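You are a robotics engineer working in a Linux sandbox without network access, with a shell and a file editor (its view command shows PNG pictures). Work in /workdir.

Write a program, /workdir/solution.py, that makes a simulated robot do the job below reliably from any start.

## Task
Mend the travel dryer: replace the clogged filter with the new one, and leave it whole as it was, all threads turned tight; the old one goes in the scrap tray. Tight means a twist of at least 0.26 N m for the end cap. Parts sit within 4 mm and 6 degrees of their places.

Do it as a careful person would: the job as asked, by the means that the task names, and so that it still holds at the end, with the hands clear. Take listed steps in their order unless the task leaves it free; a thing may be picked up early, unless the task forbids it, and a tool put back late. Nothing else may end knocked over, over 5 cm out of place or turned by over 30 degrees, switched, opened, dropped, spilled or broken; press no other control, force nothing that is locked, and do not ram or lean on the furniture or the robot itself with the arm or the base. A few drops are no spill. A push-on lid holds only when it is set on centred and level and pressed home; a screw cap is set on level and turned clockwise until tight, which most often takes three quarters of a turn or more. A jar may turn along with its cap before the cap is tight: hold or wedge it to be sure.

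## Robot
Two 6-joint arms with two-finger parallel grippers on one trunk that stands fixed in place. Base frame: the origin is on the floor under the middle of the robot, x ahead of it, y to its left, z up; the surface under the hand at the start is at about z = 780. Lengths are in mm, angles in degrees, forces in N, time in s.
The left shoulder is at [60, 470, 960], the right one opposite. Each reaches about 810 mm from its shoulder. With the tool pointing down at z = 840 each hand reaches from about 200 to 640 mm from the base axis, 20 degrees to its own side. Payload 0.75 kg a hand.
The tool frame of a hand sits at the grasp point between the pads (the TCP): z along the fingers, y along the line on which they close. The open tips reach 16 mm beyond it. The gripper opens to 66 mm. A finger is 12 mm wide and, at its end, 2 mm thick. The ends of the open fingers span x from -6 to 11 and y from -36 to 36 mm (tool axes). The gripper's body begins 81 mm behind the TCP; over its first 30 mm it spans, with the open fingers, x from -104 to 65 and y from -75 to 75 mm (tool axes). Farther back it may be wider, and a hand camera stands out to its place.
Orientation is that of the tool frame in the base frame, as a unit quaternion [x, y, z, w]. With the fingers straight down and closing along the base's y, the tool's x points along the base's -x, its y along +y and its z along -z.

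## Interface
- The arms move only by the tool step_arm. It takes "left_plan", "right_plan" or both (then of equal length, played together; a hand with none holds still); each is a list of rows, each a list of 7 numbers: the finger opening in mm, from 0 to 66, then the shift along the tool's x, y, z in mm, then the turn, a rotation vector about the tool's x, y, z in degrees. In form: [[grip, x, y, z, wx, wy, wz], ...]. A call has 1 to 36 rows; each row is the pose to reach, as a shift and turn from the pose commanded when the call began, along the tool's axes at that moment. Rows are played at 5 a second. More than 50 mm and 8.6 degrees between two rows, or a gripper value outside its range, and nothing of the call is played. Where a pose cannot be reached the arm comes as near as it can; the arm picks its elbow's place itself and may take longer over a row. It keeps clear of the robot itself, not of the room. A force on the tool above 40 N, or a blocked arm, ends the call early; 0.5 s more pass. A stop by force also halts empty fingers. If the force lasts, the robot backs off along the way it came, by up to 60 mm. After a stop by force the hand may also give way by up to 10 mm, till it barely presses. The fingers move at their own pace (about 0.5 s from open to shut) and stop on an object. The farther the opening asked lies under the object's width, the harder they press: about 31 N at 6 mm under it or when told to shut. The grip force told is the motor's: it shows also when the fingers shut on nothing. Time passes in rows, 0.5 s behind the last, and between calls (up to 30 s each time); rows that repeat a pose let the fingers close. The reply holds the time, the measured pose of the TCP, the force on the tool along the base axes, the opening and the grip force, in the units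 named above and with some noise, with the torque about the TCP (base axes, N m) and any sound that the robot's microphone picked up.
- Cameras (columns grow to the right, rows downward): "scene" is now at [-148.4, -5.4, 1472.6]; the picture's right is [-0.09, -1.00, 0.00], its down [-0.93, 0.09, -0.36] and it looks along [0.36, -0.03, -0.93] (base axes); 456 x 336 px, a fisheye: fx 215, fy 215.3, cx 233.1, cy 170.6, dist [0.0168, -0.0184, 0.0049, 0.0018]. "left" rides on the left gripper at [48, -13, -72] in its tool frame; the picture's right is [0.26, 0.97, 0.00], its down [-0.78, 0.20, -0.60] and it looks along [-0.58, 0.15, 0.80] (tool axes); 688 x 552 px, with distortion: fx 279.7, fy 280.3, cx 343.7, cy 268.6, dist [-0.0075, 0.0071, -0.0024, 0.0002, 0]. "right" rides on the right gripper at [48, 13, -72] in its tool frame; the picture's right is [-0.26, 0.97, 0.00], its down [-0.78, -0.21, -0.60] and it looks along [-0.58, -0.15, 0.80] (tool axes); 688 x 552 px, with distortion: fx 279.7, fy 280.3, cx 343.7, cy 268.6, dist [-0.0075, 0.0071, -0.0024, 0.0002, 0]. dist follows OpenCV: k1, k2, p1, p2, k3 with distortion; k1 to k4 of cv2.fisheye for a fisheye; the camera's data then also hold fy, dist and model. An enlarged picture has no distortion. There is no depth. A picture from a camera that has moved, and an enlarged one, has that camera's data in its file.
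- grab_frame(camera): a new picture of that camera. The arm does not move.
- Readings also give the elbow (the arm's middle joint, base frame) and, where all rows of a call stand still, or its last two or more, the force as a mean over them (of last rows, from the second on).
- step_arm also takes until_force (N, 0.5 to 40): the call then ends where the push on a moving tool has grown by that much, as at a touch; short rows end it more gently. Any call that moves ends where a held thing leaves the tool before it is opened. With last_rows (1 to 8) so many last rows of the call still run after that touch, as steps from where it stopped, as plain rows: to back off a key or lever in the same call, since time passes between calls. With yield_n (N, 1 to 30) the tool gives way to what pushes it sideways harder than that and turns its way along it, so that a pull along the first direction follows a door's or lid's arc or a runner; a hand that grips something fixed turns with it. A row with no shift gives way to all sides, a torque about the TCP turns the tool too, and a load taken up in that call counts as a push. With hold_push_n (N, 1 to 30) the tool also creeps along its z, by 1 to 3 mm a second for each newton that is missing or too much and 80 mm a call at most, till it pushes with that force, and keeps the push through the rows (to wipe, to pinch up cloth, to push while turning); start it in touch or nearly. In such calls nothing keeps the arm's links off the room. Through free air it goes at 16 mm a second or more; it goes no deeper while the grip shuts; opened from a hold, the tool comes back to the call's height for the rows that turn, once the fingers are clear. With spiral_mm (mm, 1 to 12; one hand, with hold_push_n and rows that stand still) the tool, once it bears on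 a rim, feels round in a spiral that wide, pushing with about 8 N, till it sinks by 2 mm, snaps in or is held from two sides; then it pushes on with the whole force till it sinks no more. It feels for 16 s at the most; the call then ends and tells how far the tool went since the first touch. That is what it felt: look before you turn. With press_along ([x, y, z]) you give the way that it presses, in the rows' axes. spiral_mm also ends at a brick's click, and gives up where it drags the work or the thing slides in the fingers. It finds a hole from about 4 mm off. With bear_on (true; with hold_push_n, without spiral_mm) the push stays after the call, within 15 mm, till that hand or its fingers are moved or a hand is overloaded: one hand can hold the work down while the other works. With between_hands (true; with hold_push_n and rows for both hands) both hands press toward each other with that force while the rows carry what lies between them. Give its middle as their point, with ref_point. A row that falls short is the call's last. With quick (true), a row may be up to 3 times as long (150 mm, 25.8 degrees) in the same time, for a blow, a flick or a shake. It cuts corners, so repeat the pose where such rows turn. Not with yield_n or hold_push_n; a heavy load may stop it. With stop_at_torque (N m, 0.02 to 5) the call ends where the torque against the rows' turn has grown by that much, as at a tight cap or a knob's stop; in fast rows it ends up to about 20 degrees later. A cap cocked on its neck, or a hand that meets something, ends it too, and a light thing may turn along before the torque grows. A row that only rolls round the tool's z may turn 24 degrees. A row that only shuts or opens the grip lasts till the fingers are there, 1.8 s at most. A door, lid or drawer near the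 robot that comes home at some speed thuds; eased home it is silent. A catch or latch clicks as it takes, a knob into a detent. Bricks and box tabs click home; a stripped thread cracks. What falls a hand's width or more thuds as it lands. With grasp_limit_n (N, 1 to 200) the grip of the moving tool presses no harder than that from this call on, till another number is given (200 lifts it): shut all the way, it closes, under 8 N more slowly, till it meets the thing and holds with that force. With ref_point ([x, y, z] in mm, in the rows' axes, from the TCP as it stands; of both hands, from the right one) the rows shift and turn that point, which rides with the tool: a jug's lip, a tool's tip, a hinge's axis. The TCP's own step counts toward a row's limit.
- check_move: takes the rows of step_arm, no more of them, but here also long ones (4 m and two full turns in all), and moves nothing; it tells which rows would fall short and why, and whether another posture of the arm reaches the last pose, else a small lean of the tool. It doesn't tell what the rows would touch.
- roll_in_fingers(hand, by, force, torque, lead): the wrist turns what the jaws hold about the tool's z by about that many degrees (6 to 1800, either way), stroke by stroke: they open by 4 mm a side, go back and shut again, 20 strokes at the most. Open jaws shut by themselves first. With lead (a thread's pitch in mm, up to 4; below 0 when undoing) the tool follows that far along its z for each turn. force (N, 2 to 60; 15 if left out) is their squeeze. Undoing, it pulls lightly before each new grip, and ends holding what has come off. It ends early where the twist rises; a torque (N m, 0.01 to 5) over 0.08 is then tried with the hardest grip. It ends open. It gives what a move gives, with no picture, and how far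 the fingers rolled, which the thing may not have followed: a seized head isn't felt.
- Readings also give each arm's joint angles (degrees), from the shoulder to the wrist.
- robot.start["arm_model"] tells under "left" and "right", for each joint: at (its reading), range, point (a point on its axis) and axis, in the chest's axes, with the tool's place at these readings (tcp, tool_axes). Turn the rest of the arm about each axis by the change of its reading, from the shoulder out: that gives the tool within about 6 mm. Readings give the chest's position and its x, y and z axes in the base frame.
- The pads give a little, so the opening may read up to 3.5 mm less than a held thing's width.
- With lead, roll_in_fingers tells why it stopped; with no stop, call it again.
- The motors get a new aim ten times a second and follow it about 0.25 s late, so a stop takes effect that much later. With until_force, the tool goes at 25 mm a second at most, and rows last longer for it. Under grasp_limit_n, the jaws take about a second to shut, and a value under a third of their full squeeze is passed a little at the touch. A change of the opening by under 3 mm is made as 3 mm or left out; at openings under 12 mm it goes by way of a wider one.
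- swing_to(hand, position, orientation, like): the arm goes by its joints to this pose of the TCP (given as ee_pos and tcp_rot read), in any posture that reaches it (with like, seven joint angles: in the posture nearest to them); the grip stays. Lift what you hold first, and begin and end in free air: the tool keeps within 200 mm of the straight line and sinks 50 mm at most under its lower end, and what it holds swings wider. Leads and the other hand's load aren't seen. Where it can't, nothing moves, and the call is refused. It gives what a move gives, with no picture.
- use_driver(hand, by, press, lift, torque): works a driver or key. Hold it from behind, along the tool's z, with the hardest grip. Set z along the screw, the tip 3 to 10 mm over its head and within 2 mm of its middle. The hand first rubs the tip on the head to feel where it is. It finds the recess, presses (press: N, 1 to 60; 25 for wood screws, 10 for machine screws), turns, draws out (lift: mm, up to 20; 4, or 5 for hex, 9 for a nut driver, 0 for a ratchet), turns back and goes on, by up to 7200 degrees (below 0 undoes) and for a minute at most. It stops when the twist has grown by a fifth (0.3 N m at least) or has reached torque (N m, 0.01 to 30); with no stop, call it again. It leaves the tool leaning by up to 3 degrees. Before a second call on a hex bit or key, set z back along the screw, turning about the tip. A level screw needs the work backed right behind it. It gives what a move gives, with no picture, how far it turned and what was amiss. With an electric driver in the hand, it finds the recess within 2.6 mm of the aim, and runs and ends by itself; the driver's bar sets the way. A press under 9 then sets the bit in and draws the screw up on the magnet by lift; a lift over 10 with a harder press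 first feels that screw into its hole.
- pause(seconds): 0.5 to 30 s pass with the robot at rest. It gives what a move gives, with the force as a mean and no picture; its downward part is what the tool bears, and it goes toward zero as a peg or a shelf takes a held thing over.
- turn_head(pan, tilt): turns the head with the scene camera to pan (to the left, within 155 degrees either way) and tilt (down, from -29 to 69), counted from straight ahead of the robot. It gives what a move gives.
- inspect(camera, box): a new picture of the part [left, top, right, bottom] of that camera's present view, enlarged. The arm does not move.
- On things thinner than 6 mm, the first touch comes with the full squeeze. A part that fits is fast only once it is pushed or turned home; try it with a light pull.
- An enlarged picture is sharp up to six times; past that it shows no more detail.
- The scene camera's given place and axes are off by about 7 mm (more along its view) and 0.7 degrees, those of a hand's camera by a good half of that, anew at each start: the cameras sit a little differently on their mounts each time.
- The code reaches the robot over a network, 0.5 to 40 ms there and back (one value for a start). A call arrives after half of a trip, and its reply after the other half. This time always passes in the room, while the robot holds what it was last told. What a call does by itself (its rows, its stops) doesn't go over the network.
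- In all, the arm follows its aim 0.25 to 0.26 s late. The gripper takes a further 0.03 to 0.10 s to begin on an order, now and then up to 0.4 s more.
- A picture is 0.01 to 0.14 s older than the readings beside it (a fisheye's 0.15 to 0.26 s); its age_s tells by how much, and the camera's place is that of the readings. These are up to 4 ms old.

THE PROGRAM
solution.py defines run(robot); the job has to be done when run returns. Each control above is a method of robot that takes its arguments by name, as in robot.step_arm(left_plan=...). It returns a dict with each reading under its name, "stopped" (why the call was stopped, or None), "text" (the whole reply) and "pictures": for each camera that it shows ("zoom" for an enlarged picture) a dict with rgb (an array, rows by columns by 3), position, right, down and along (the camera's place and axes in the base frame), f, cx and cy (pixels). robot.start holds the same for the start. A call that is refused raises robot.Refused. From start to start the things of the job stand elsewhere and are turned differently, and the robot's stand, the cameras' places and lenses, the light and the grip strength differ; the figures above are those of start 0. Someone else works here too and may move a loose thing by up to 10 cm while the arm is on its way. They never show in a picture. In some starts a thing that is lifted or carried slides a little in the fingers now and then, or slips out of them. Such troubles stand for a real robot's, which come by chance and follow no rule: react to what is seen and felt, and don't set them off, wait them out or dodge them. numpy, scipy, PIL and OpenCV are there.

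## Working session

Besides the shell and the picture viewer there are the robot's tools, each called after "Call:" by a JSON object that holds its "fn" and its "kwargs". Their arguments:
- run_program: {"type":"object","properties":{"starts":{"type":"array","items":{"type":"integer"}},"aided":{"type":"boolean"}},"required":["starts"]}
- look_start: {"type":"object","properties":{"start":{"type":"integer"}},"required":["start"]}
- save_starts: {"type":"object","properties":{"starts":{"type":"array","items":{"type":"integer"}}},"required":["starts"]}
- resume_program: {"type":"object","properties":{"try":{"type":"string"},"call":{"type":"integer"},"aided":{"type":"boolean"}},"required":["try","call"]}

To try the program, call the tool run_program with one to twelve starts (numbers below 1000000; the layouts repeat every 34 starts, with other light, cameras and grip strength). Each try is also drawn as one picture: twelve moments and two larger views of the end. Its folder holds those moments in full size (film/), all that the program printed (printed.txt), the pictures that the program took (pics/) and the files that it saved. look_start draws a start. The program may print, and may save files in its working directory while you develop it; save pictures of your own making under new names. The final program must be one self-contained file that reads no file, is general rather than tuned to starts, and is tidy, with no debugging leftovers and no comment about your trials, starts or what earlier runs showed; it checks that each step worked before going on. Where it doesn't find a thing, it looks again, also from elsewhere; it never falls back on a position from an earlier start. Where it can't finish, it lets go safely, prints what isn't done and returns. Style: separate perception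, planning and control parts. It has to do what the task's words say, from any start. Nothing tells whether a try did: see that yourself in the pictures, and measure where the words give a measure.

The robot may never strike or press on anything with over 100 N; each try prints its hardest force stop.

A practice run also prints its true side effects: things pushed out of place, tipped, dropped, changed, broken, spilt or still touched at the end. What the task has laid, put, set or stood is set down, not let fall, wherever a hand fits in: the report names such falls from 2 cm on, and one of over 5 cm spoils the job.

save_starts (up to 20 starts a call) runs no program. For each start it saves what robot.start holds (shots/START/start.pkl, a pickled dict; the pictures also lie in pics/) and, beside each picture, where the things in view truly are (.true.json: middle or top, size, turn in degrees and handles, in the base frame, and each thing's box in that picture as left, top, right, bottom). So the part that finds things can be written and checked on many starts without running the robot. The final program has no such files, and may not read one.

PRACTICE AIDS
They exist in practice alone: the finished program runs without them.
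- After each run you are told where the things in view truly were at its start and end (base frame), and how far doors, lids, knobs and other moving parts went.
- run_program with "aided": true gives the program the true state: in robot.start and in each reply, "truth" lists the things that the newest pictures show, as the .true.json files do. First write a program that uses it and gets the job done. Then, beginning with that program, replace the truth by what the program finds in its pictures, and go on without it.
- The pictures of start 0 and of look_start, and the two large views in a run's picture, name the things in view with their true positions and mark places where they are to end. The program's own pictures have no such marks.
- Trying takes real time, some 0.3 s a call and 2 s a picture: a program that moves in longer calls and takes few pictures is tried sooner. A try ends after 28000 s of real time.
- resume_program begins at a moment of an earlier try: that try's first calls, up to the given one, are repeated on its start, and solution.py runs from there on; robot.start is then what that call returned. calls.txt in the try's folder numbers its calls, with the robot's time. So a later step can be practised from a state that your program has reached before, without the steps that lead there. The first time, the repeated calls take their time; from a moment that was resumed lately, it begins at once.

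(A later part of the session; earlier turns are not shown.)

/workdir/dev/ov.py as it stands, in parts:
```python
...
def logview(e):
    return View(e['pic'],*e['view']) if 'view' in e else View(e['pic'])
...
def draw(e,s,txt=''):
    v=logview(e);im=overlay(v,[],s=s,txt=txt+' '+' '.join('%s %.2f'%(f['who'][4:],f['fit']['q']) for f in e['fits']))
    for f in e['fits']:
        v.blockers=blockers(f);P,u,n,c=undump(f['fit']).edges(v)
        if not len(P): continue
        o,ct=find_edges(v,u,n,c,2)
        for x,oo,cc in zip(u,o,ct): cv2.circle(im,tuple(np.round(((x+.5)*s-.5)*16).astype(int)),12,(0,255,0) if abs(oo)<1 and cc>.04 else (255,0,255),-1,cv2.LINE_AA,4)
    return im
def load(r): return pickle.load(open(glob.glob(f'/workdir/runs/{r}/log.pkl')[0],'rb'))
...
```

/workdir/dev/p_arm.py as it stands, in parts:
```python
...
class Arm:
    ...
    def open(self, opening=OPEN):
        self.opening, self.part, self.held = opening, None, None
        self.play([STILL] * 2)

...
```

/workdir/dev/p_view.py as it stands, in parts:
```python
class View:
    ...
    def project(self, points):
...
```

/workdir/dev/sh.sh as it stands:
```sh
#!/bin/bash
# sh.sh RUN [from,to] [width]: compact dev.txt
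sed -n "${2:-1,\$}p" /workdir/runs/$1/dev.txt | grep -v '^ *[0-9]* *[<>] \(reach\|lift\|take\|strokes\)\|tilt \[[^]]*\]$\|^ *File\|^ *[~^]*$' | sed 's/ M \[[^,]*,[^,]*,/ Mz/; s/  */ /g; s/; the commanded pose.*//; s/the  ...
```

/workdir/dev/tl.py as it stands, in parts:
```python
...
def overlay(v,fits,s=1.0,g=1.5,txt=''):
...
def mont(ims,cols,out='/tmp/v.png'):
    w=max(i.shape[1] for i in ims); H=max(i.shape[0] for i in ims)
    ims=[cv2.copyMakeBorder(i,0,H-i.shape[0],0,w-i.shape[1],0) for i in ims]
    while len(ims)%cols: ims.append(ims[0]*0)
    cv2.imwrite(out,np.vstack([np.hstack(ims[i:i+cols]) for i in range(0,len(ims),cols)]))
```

View /workdir/runs/025_start0/film.png

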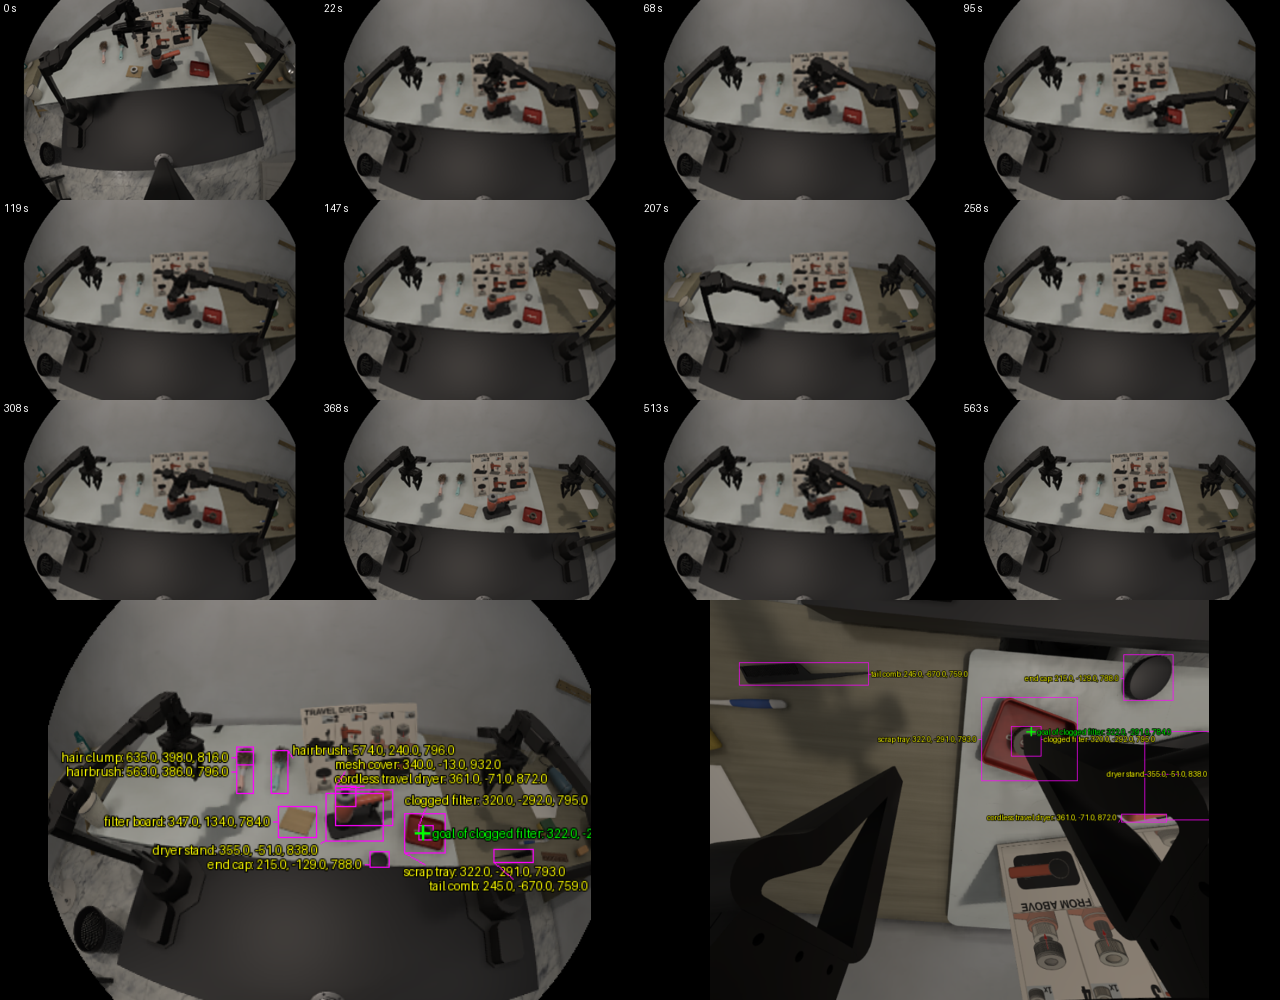

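```bash
cd /workdir && dev/sh.sh 025_start0 1,182 200
```

```text
 0 > do
 0 > get_clear
 0 > survey
 1 spin 60.7 l t2 [ 277.8 78.7 1086.5] F [-0.5, -0.1, 0.6] Mz 0.05] w 66.0 0.1 sw0 
 11 calib 1.00 [ 48.1 -15.4 -73.6]
 12 calib 0.97 [ 50.5 12.9 -77.7]
 12 < survey cap[341,-14,952]/-71/0 cov[341,-14,932]/-71/0 new[347,134,799]/-103/0 dry[362,-71,872]/-71/0
 12 > unscrew
 15 #6 see_dryer q0.54 [346.6 -3.9 922.7] d [ 7.5 13.5 2.7] tilt [ 1.4 -2.5] tool [-43.3 -0.6 102. ] [ 1.4 -2.4]
 19 creep True err [0.5 0.4 0.3] 0.2 r t22 [342.6 -6. 988.2] F [2.0, 3.0, 2.0] Mz 0.02] w 66.0 0.0 sw0
 20 #7 see_dryer q0.47 [339.9 -5. 921.7] d [-2.2 1.4 0.8] tilt [-0.1 0. ] tool [ 0.3 3. 66.5] [-0.1 -0.1]
 20 #7 see_part q0.63 [339.8 -5. 945.8] d [-0.1 -0.1 0.1] tilt [-0.3 0.2] tool [ 0.4 3. 42.4] [-0.1 0.2]
 23 creep True err [ 0.2 -0.4 -0.8] 0.6 r t25 [340.1 -5.3 964. ] F [3.5, 5.0, 1.8] Mz -0.01] w 66.0 0.0 sw-0
 24 spin -154.9 r t27 [339.8 -5.4 961.1] F [5.3, 7.0, 1.2] Mz -0.03] w 66.0 0.0 sw-155 
 25 #8 see_cap q0.71 [340.6 -3.4 945.4] d [ 0.8 1.6 -0.5] tilt [0.2 0.1] tool [ 2.4 0.7 15.7] [-0.2 1.1]
 25 #8 see_dryer q0.56 [340.6 -3.3 921.9] d [0.7 1.7 0.2] tilt [0.1 0.1] tool [ 2.9 0.8 39.2] [-0.3 1.1]
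 26 grip 40.0 r t29 [339.3 -5.2 961.2] F [4.3, 6.8, 2.2] Mz 0.01] w 55.8 30.7 sw-155 cap[340,-13,952]/-71/0 cov[3
 27 spin 25.0 r t31 [340.4 -6.5 962.2] F [3.7, 4.8, -0.8] Mz -0.07] w 55.4 30.6 sw-130 
 28 spin 285.3 9.0 r t38 [339. -4.7 964.6] F [1.4, 1.7, -5.5] Mz -0.08] w 55.1 29.1 sw155 
 30 spin -310.0 r t43 [338.6 -4.8 965.3] F [2.1, 5.8, 1.6] Mz 0.01] w 66.0 0.0 sw-155 
 31 #9 see_cap q0.66 [340.6 -4.2 947. ] d [ 0. -0.8 1.6] tilt [0.2 0.1] tool [ 1. 2. 18.3] [-0.2 0.9]
 31 #9 see_dryer q0.54 [340.6 -4.1 921.9] d [ 0. -0.8 0.1] tilt [0.1 0.2] tool [ 1.5 2.2 43.3] [-0.1 0.8]
 32 grip 40.0 r t45 [338.6 -5. 965.4] F [1.9, 2.2, 0.4] Mz -0.02] w 55.9 31.4 sw-155 cap[340,-15,954]/-124/1 cov[
 33 spin 309.6 9.0 r t53 [338.6 -5.6 968. ] F [-2.0, -4.0, -4.9] Mz -0.07] w 55.9 31.0 sw154 
 35 spin -309.7 r t58 [338.7 -4.3 969.5] F [3.9, 4.1, 0.6] Mz -0.03] w 66.0 0.0 sw-155 
 36 #10 see_cap q0.70 [340. -4.3 948.7] d [-0.6 -0.1 1.7] tilt [-0. 0.1] tool [ 0.2 1.4 20.8] [0.1 0.3]
 36 #10 see_dryer q0.51 [340.1 -4.1 922.1] d [-0.5 -0. 0.2] tilt [0. 0.2] tool [ 0.6 1.4 47.4] [0.1 0.3]
 37 grip 40.0 r t60 [338.8 -4.5 969.5] F [1.7, 6.0, 3.2] Mz 0.0] w 55.4 30.9 sw-155 cap[340,-15,955]/-176/1 cov[
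 38 spin 309.8 9.0 r t68 [339.6 -5.6 972.2] F [2.0, 2.5, -0.1] Mz -0.02] w 55.4 31.3 sw154 
 40 spin -309.7 r t73 [339.2 -5.4 971.6] F [2.9, 4.7, 0.8] Mz 0.03] w 66.0 0.1 sw-155 
 41 #11 see_cap q0.69 [340.1 -4.3 950.5] d [0. 0.1 1.9] tilt [0.2 0.2] tool [ 1.4 0.8 21. ] [0.1 0.7]
 41 #11 see_dryer q0.51 [340.1 -4.1 922. ] d [-0. -0. -0.1] tilt [0.1 0.1] tool [ 1.7 0.8 49.6] [0. 0.5]
 42 grip 40.0 r t74 [339.3 -5.3 971. ] F [3.2, 4.6, 1.5] Mz 0.04] w 55.3 31.1 sw-155 cap[341,-15,957]/133/0 cov[3
 43 spin 309.8 9.0 r t82 [338.8 -5. 975.9] F [2.6, 3.1, 0.4] Mz -0.05] w 55.3 30.6 sw155 
 43 > comes_off right
 45 creep True err [-0. 0.1 1.1] 0.2 r t84 [338.8 -4.9 983. ] F [-3.5, -5.8, -2.5] Mz 0.0] w 55.3 30.8 sw155
 46 #12 see_held q0.70 [339.7 -4.5 962.3] d [-0.3 -0.2 -0.3] tilt [-1. 0.8] tool [ 0.9 0. 20.7] [-0.2 -1.2]
 46 #12 see_dryer q0.43 [341.5 -4.5 924.9] d [ 1.5 -0.4 2.9] tilt [0.7 0.7] tool [ 2.5 0.9 58.1] [ 1.2 -0.2]
 46 < comes_off True 
 46 creep True err [-0. 0. -0.2] 0.0 r t84 [338.8 -4.9 983. ] F [-3.5, -5.8, -2.5] Mz 0.0] w 55.3 30.8 sw155
 49 #13 see_held q0.71 [339.9 -4. 995.8] d [-0. 0.1 0.1] tilt [ 1.3 -0.6] tool [ 1. -0. 20.6] [-0.2 -1.2]
 49 > park right
 49 > set_down right [ 258.4 -171.2 780. ]
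 50 spin 154.7 r t89 [ 338.9 -5.3 1020.3] F [3.3, 4.8, 1.6] Mz 0.0] w 55.3 30.6 sw0 
 53 #14 see_held q0.71 [ 261.9 -166. 824.5] d [ 0.1 0.1 -3.2] tilt [-0.5 -1.3] tool [ 0.8 -0.1 23.8] [0.2 0.3]
 55 ! stopped in row 9 (right hand): touch
 55 touch_down 50.0 4.0 r t98 [ 259. -170.7 804.9] F [0.8, 1.2, 0.2] Mz -0.04] w 55.3 31.3 sw30 
 59 #15 see_part q0.57 [ 259.7 -172.3 781.5] d [ 0.7 -0.9 0.4] tilt [-0.3 0.8] tool [-5.3 -4.2 66.4] [ 0. -0.7]
 59 < set_down cap[261,-182,788]/-47/0 cov[342,-15,932]/-70/0 new[347,134,799]/-103/0 dry[362,-71,872]/-70/0
 63 #16 see_dryer q0.35 [339.4 -4.6 923. ] d [-2.2 -0. -1.9] tilt [1.1 1.7] tool [34.4 2.2 84.8] [-2. 20.8]
 69 creep True err [ 0.1 0.1 -1.2] 0.2 r t112 [340.5 -8.8 970.2] F [-0.3, 0.1, 1.1] Mz 0.0] w 66.0 0.1 sw-0
 70 #17 see_dryer q0.37 [341.1 -5.8 923.4] d [-1. 0.4 0.4] tilt [-0.6 -0.1] tool [13.2 1.1 45. ] [ 0.4 20.3]
 70 #17 see_part q0.70 [341.6 -5.7 923. ] d [ 0.6 0.1 -0.4] tilt [-0.8 -0.9] tool [13. 0.6 45.5] [ 1.2 20.1]
 76 creep True err [0. 0. 0.6] 0.1 r t118 [339.7 -8. 948.1] F [0.2, 0.9, 0.7] Mz 0.0] w 66.0 0.1 sw0
 77 grip 15.0 r t120 [339. -7.5 947.3] F [0.8, -0.7, 4.2] Mz 0.07] w 52.4 14.7 sw-0 cap[261,-182,788]/-47/0 cov[
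 88 creep True err [ 0.5 0.6 -0.2] 0.2 r t131 [339.4 -6.5 985. ] F [0.1, 0.8, -1.8] Mz 0.01] w 52.4 14.2 sw-0
 90 #18 see_held q0.84 [342. -4.5 997.1] d [0.7 0.2 0.7] tilt [-1.3 -2. ] tool [ 4.7 -0.5 23.4] [ 1.2 19.8]
 90 > park right
 90 > set_down right [ 482. -284.5 780. ]
 93 #19 see_held q0.65 [ 485.4 -284.5 829.7] d [ 0.2 0.2 -0.1] tilt [ 0.7 -1.2] tool [ 4.5 -0.4 23.6] [ 1.2 19.6]
 95 ! stopped in row 9 (right hand): touch
 95 touch_down 50.0 4.0 r t141 [ 481.1 -284.8 805.6] F [0.5, 0.5, 2.5] Mz -0.05] w 52.4 14.5 sw-0 
 99 #20 see_part q0.68 [ 484.5 -285.9 781.6] d [ 0. -2.6 -0.3] tilt [-1.4 0.1] tool [13.1 -3.9 63.3] [ 2.6 19. ]
 99 < set_down cap[261,-182,788]/-47/0 cov[484,-290,792]/-105/0 old[342,-15,931]/-70/0 new[347,134,799]/-103/0 dry[362,-71,872]/-70/0
 99 > scrap_filter
103 #21 see_dryer q0.50 [340.8 -7.2 924.6] d [-0.3 -1.3 1.2] tilt [-0.8 -0.9] tool [30.2 -0.3 81.6] [ 1.2 20.6]
108 creep True err [-0.2 -0. -1.7] 0.0 r t156 [337.6 -8.7 970.4] F [0.9, 0.8, 0.5] Mz 0.0] w 66.0 0.1 sw0
109 #22 see_dryer q0.48 [339.1 -5.2 924. ] d [-0.3 0.8 -0.6] tilt [ 0. -0.1] tool [12.3 0.5 44.9] [ 0.1 19.9]
109 #22 see_part q0.77 [339.9 -5.2 923.6] d [ 0.8 -0. -0.4] tilt [-0.1 0.1] tool [12.1 -0.2 45.4] [ 0. 20.1]
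115 creep True err [-0.5 -0.6 -2. ] 0.1 r t162 [337.8 -8.5 945.1] F [0.0, -1.1, 0.9] Mz -0.01] w 66.0 0.1 sw0
116 grip 15.0 r t164 [337.7 -8.5 944.5] F [-1.3, -2.2, 2.2] Mz -0.02] w 43.9 14.2 sw0 cap[261,-182,788]/-47/0 cov[
127 creep True err [-0.2 0.8 1.3] 0.1 r t174 [337.5 -7.7 983.7] F [1.4, 2.6, -2.1] Mz -0.01] w 43.9 14.0 sw0
129 #23 see_held q0.92 [339.7 -4.4 997.7] d [0.3 0.8 0.2] tilt [ 0.4 -0.2] tool [ 2.5 0.1 21. ] [-0.3 19.4]
129 > set_down right [ 317.1 -284.1 784. ]
132 #24 see_held q0.93 [ 319.2 -285.7 828.6] d [ 0.9 0.3 -0.7] tilt [-0.4 0.1] tool [ 1.9 -0.2 22. ] [ 0.1 20.5]
134 ! stopped in row 8 (right hand): touch
134 touch_down 50.0 4.0 r t184 [ 313.6 -285.2 807.6] F [1.0, 0.1, -0.4] Mz 0.03] w 43.5 13.1 sw-0 
138 #25 see_part q0.91 [ 319.2 -283.5 786.9] d [ 0.7 -1.5 0.6] tilt [0.2 0.2] tool [10.2 -2.4 68. ] [-0.3 19. ]
138 < set_down cap[261,-182,788]/-47/0 cov[484,-290,792]/-105/0 old[320,-292,795]/-97/0 new[347,134,799]/-103/0 dry[362,-71,872]/-70/0
138 > fit new filter
144 #26 see_part q0.71 [347. 134.3 786.6] d [2. 1.2 2.6] tilt [-1.1 -0.8] tool [29.9 4.1 79.7] [ 0.2 19.3]
150 creep True err [ 0.9 0.5 -1. ] 0.2 l t204 [344.7 137.4 833. ] F [0.0, -0.3, 2.3] Mz 0.03] w 66.0 0.0 sw15
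151 #27 see_part q0.66 [346.6 135.3 787.7] d [-0.4 1.1 1.1] tilt [-0.4 0.4] tool [13.9 -0.2 43.2] [ 0.1 21.4]
155 creep True err [-1.8 0.7 0.7] 0.4 l t208 [342.4 138. 811.9] F [-1.4, 2.4, 2.1] Mz 0.0] w 66.0 0.0 sw15
156 grip 15.0 l t210 [342. 137.6 811.2] F [-1.1, 2.1, 2.6] Mz -0.02] w 44.0 15.0 sw15 cap[261,-182,788]/-47/0 cov[
158 #28 see_held q0.87 [345.8 137.2 813.8] d [0.2 0.5 0.1] tilt [0.1 0.7] tool [ 3.2 0.5 23.6] [ 0.3 19.7]
158 > put_on left
162 #29 see_held q0.83 [ 339.2 -7.7 1007.7] d [-0. -0.1 0. ] tilt [-0.1 -0.1] tool [ 3.1 0.4 23.6] [ 0.2 19.7]
162 #29 see_dryer q0.67 [339.7 -13.6 921. ] d [ 0.6 -8.3 -3. ] tilt [-0.3 0.8] tool [ 27.5 -2.5 107. ] [ 1.1 19.9]
168 creep True err [-0.6 0. -2.9] 0.3 l t224 [337.2 -9.1 988.9] F [-2.0, 3.2, -1.1] Mz 0.04] w 43.5 15.5 sw0
169 #30 see_held q0.86 [340.4 -14.3 965.7] d [ 0.7 -1. 0.1] tilt [-0.1 0.9] tool [ 1.9 0.5 23.9] [ 0.1 19.6]
169 #30 see_dryer q0.72 [340. -13.5 920.9] d [ 0.3 0. -0.1] tilt [-0.3 0.7] tool [17.5 1. 65.9] [ 0.1 19.4]
172 creep True err [ 0.1 0.1 -0. ] 0.2 l t227 [337.2 -8. 976.5] F [-0.3, -0.2, 1.4] Mz 0.01] w 43.5 15.2 sw-0
179 creep True err [ 0.5 0.4 -0.6] 0.2 l t233 [337.2 -7.8 946.4] F [-0.6, 0.6, 1.8] Mz 0.03] w 43.5 15.2 sw0
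180 ! stopped in row 4 (left hand): touch
180 touch_down 25.0 4.0 l t235 [337.6 -8.6 943.1] F [-0.3, -0.9, 0.8] Mz 0.0] w 43.5 15.5 sw0 
181 #31 see_held q0.72 [340.7 -13.9 919.8] d [-0.2 0. -0.1] tilt [-0.3 0.9] tool [ 2.1 0.3 24. ] [ 0.2 20. ]
181 #31 see_dryer q0.70 [340.7 -12.9 919.9] d [ 0.8 0.6 -1. ] tilt [-0.3 0.8] tool [ 2.9 0.8 23.7] [ 0.1 20. ]
181 < put_on -0.02830530460275075 cap[261,-182,788]/-47/0 cov[484,-290,792]/-105/0 old[320,-292,795]/-97/0 new[341,-15,931]/-132/0 dry[362,-71,872]/-70/0
185 #32 see_dryer q0.53 [340.1 -13.3 920.7] d [-0.6 -0.4 0.8] tilt [-0.3 0.7] tool [15.9 0.6 71.1] [-0. 18.7]
185 #32 see_part q0.70 [340.4 -14.4 919.8] d [ 0.2 -1.1 -0.9] tilt [-0.4 0.7] tool [15.1 0.2 72.4] [-0. 18.6]
185 < fit cap[261,-182,788]/-47/0 cov[484,-290,792]/-105/0 old[320,-292,795]/-97/0 new[341,-15,931]/-132/0 dry[362,-71,872]/-70/0
185 > fit mesh cover
191 #33 see_part q0.72 [ 484. -283.1 782.1] d [-0.5 2.8 0.5] tilt [-0.1 0.3] tool [35.7 1.8 82.2] [ 0.1 21.3]
196 creep True err [-0.9 -0. -0.1] 0.3 r t254 [ 480.6 -284.3 830.4] F [-1.3, -0.5, 1.9] Mz -0.01] w 65.5 0.1 sw-0
197 #34 see_part q0.07 [ 484.2 -278.8 793.2] d [ 0.2 4.3 11.1] tilt [ 0.1 -0.9] tool [ 7.2 3.6 36.9] [ 0.2 18.5]
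197 RAISED fit Trouble("the mesh cover isn't where it was") cap[261,-182,788]/-47/0 cov[469,-224,792]/-105/0 old[320,-292,795]/-97/0 new[341,-15,931]/-132/0 dry[362,-71,872]/-70/0
197 > get_clear
197 > survey
206 < survey cap[261,-182,788]/-47/0 cov[469,-224,792]/-105/0 old[320,-292,795]/-97/0 new[341,-15,931]/-132/0 dry[362,-71,872]/-70/0
206 > fit mesh cover
206 > search mesh cover
209 #39 search q0.73 [ 468.1 -223.4 778.2] d [ 3.7 -0.9 -5.8] tilt [-1.6 0.5] tool [40.6 2.5 86.5] [-0.7 26.8]
209 < search cap[261,-182,788]/-47/0 cov[469,-224,792]/-105/0 old[320,-292,795]/-97/0 new[341,-15,931]/-132/0 dry[362,-71,872]/-70/0
212 #40 see_part q0.69 [ 469.2 -222.6 778.5] d [1.1 0.8 0.3] tilt [-1.5 0.1] tool [25.3 -0.9 81.7] [ 0.4 21.4]
219 creep True err [-0.6 -0.8 -2. ] 0.2 r t278 [ 467.9 -225.2 825. ] F [-1.7, -0.1, 0.5] Mz 0.0] w 65.5 0.0 sw45
220 #41 see_part q0.77 [ 469. -221.4 778.7] d [-0.2 1.2 0.2] tilt [-1.4 0.2] tool [11.2 0.1 45.1] [-0.1 20.1]
226 creep True err [ 1.5 -0.1 -0.6] 0.4 r t284 [ 469.8 -223.9 802.6] F [0.4, -0.2, 2.0] Mz 0.04] w 65.5 0.0 sw45
227 grip 15.0 r t286 [ 469.5 -223.1 802.3] F [-1.0, -0.3, 3.9] Mz 0.03] w 52.5 14.5 sw45 cap[261,-182,788]/-47/0 cov[
230 #42 see_held q0.72 [ 469.1 -220.5 812. ] d [0.5 1.1 0.1] tilt [-1. 0.4] tool [ 5. -0.2 23.1] [-0.1 19.7]
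230 > put_on right
234 #43 see_held q0.79 [ 341.9 -10.8 1007.6] d [0.1 0.1 0. ] tilt [0.1 0.1] tool [ 4.9 -0.2 23.1] [-0.1 19.6]
234 #43 see_dryer q0.56 [340. -6.1 923.5] d [-0.2 7.2 2.8] tilt [ 0.2 -0.1] tool [ 30.4 3.8 103.3] [ 0. 19.5]
239 creep True err [-0.4 0.2 -0.1] 0.3 r t299 [337.6 -8.7 994.3] F [1.1, 0.3, 1.9] Mz -0.03] w 52.5 14.3 sw-0
240 #44 see_held q0.84 [339.4 -6.1 971.1] d [-0. 0. 0.2] tilt [-0.1 -0.1] tool [ 4.8 -0.2 22.9] [-0. 19.7]
240 #44 see_dryer q0.53 [339.4 -5.6 923.8] d [-0.6 0.5 0.3] tilt [ 0.1 -0.1] tool [20.3 0.2 67.6] [-0.1 19.5]
244 creep True err [-1.7 0.8 0.7] 0.4 r t303 [335.8 -7.6 980.2] F [-0.9, -2.3, 0.5] Mz 0.01] w 52.5 14.5 sw0
251 creep True err [ 0.2 0.5 -0.5] 0.2 r t310 [337.7 -7.8 949.5] F [0.8, -0.1, 1.5] Mz -0.03] w 52.5 14.8 sw-0
252 ! stopped in row 4 (right hand): touch
252 touch_down 25.0 4.0 r t311 [337.6 -8.1 946.5] F [-0.5, -0.3, 0.8] Mz 0.03] w 52.5 14.9 sw0 
253 #45 see_held q0.73 [339.5 -5.6 923.3] d [ 0.1 -0.2 0. ] tilt [-0.1 -0.1] tool [ 5. -0.3 22.9] [ 0.1 19.7]
253 #45 see_dryer q0.56 [338.9 -5. 923.8] d [-0.4 0.6 0. ] tilt [-0. -0.] tool [ 4.5 0.4 22.5] [ 0. 19.7]
253 < put_on -0.5412336324688635 cap[261,-182,788]/-47/0 cov[341,-16,932]/-122/0 old[320,-292,795]/-97/0 new[341,-15,931]/-132/0 dry[362,-71,872]/-70/0
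257 #46 see_dryer q0.43 [340.3 -6.5 923.7] d [ 1.4 -1.5 -0.1] tilt [0.6 0.1] tool [19.4 0.7 71.4] [-0.6 18.6]
257 #46 see_part q0.67 [340.6 -6.6 923.4] d [ 0.2 -0.1 -0.4] tilt [ 0.1 -0.3] tool [19.5 0.4 71.7] [ 0. 18.8]
257 < fit cap[261,-182,788]/-47/0 cov[341,-16,932]/-122/0 old[320,-292,795]/-97/0 new[341,-15,931]/-132/0 dry[362,-71,872]/-70/0
257 > screw_on
261 #47 see_part q0.62 [ 261.4 -173.5 781.1] d [ 1.7 -1.1 -0.4] tilt [-0.1 -0.1] tool [-28.5 -0.5 87. ] [-0. 0.8]
266 creep True err [1.1 2.8 0.3] 0.4 r t326 [ 262.5 -170.6 824.4] F [0.0, 0.1, 1.9] Mz -0.03] w 65.5 0.2 sw30
267 #48 see_part q0.58 [ 259.7 -172.1 781.4] d [-1.8 1.4 0.3] tilt [-0.4 0.1] tool [ 1.8 3. 43. ] [-0.4 0.5]
272 creep True err [-1.6 -2.2 -0.8] 0.5 r t331 [ 258.1 -174.2 799.6] F [-1.5, -1.9, 0.9] Mz -0.03] w 65.5 0.1 sw30
273 grip 25.0 r t332 [ 257.9 -173.7 799.1] F [-0.1, -1.7, 5.6] Mz 0.07] w 55.3 24.5 sw30 cap[260,-182,788]/-47/0 cov[
275 #49 see_held q0.67 [ 255.5 -174.4 806.9] d [ 0.2 1.3 -0.6] tilt [-0.8 0.3] tool [-3.2 -0.1 18.2] [ 0.5 -0.7]
275 > put_on right
279 #50 see_held q0.72 [339.8 -4. 993.6] d [ 0.1 -0. -0. ] tilt [ 2.1 -1. ] tool [-3.2 -0.2 18.3] [ 0.7 -0.7]
279 #50 see_dryer q0.43 [341.5 -7.4 914.8] d [ 1.2 -0.9 -8.9] tilt [ 2.6 -0.6] tool [ 1.1 -4.6 96.9] [ 0. -0.9]
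285 creep True err [ 0.2 -0.2 -2.2] 0.2 r t345 [339.6 -13.1 978.3] F [3.4, 6.1, 2.0] Mz 0.0] w 55.3 24.3 sw-0
286 #51 see_held q0.73 [341.2 -9.8 960.2] d [-0.1 -0. 0.1] tilt [ 2.6 -0.6] tool [-3.1 -0.1 18.2] [ 0.7 -0.6]
286 #51 see_dryer q0.44 [340.7 -7.6 924.6] d [-0.8 -0.2 9.7] tilt [ 4.7 -2.7] tool [-3.5 0.5 53.9] [ 1.4 -3.5]
287 creep True err [ 1.7 -0. -2. ] 2.9 r t347 [338.7 -14.3 972.8] F [4.2, 7.8, 2.1] Mz -0.02] w 55.3 24.3 sw0
288 ! stopped in row 5 (right hand): touch
288 touch_down 25.0 4.0 r t348 [339.3 -13.7 970.9] F [2.2, 2.3, 4.5] Mz -0.01] w 55.3 24.7 sw0 
289 #52 see_held q0.76 [341.2 -10. 952.7] d [ 0.1 -0.1 -0.3] tilt [ 4. -1.4] tool [-3.1 -0.3 18.4] [ 0.6 -0.8]
289 #52 see_dryer q0.40 [341. -7.2 926.3] d [0.2 0.4 1.8] tilt [ 5.3 -3.4] tool [-3.8 0.7 44.9] [ 1.6 -2.9]
289 < put_on 26.41527628794265 cap[342,-19,959]/-74/4 cov[342,-15,932]/-122/0 old[320,-292,795]/-97/0 new[341,-14,931]/-132/0 dry[362,-71,872]/-70/0
290 spin -155.3 9.0 r t353 [337. -12.3 971.8] F [1.1, 1.6, 2.1] Mz 0.01] w 55.3 24.3 sw-155 
291 ! heard: thud
292 spin 310.1 r t358 [338. -13.8 968.4] F [0.3, 0.3, 0.1] Mz 0.01] w 66.0 0.1 sw155 
293 #53 see_cap q0.17 [336.2 -21.1 955.8] d [-0.4 -7. 2.6] tilt [ 5.5 -3.3] tool [-6. 5.7 12.1] [-0.1 3.3]
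293 RAISED screw_on Trouble("the end cap isn't seen on its thread") cap[215,-129,788]/-154/0 cov[341,-16,932]/-122/0 old[320,-292,795]/-97/0 new[341,-15,931]/-132/0 dry[362,-71,872]/-70/0
293 > get_clear
293 > survey
295 spin 155.3 r t362 [ 338.5 -13.6 1071.1] F [-1.1, -0.3, -1.8] Mz 0.0] w 66.0 0.1 sw0 
```

```bash
cd /workdir && python3 dev/ov.py 025_start0 1.0 2 50 51 52 16 && python3 -c "
from PIL import Image; print(Image.open('/tmp/v.png').size)"
```

```text
(1376, 1096)
```

View /tmp/v.png

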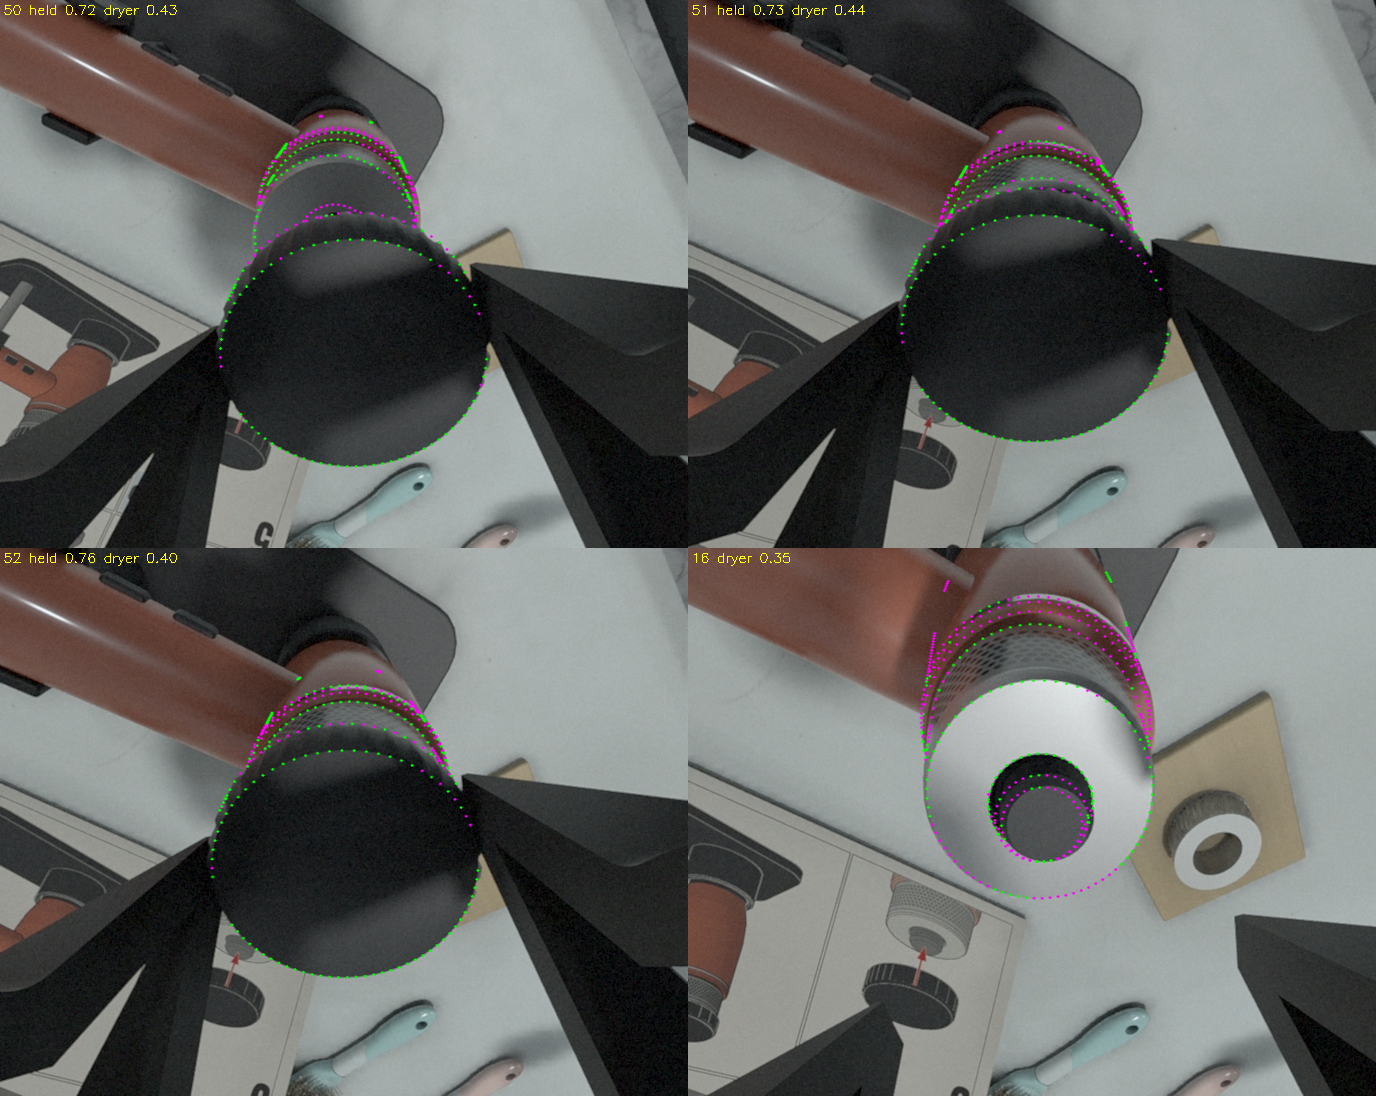

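```bash
cd /workdir && cat dev/tl.py && cat > dev/crop.py <<'EOF'
"""crop.py RUN size scale cols idx...: raw and overlaid crops round the last fit -> /tmp/v.png"""
import sys
_a=sys.argv[:];sys.argv=sys.argv[:1]
exec(open('/workdir/dev/ov.py').read())
L=load(_a[1]);sz=int(_a[2]);s=float(_a[3]);ims=[]
for a in _a[5:]:
    if ':' in a: r,a=a.split(':');L=load(r)
    e=L[int(a)];v=logview(e);f=[f for f in e['fits'] if 'dryer' in f['who']] or e['fits']
    c=v.project(f[0]['fit']['origin']);x,y=np.clip(c-sz/2,0,v.size-sz).astype(int)
    raw=overlay(v,[],s=s);ov=draw(e,s)
    for im in (raw,ov):
        im=im[int(y*s):int((y+sz)*s),int(x*s):int((x+sz)*s)].copy();cv2.putText(im,a,(5,15),0,.5,(255,255,0));ims.append(im)
mont(ims,int(_a[4]))
EOF
python3 dev/crop.py 025_start0 260 1.5 4 16 21 26 30 7 51 2>&1 | tail -3; python3 dev/crop.py 025_start0 260 1.5 4 16 21 29 32 7 51
```

```text
"""dev helpers: load perception modules, logs, overlays"""
import pickle,glob,sys,time
for f in ('p_head','p_view','p_finger','p_round','p_shapes','p_scene'):
    exec(open(f'/workdir/dev/{f}.py').read())
np.set_printoptions(precision=2,suppress=True,linewidth=170)
def toolpose(r,h): return np.array(r[h+'_ee_pos']),Rotation.from_quat(r[h+'_tcp_rot']).as_matrix()
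def toolview(pic,r,h,mount=None):
    p,R=toolpose(r,h); ax=picture_axes(pic)@R
    if mount is None: return View(pic,R.T@(pic['position']-p),ax)
    return View(pic,mount[0],ax@mount[1])
def mount_of(pic,r,h):
    v=toolview(pic,r,h);a=v.axes.copy();p=v.position.copy();q=calibrate_mount(v,r[h+'_grip_width'])
    return (v.position,a.T@v.axes),q,v.position-p
def overlay(v,fits,s=1.0,g=1.5,txt=''):
    im=(255*(v.rgb[...,::-1]/255)**(1/g)).astype(np.uint8); im=cv2.resize(im,None,fx=s,fy=s,interpolation=cv2.INTER_CUBIC if s>1 else cv2.INTER_AREA)
    for k,f in enumerate(fits):
        P,u,n,c=f.edges(v)
        if not len(P): continue
        o,ct=find_edges(v,u,n,c,2)
        for x,oo,cc in zip(u,o,ct):
            cv2.circle(im,tuple(np.round(((x+.5)*s-.5)*16).astype(int)),14,(0,255,0) if abs(oo)<1 and cc>.04 else (255,0,255),-1,cv2.LINE_AA,4)
    cv2.putText(im,txt,(3,14),0,.45,(0,255,255),1)
    return im
def mont(ims,cols,out='/tmp/v.png'):
    w=max(i.shape[1] for i in ims); H=max(i.shape[0] for i in ims)
    ims=[cv2.copyMakeBorder(i,0,H-i.shape[0],0,w-i.shape[1],0) for i in ims]
    while len(ims)%cols: ims.append(ims[0]*0)
    cv2.imwrite(out,np.vstack([np.hstack(ims[i:i+cols]) for i in range(0,len(ims),cols)]))
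```

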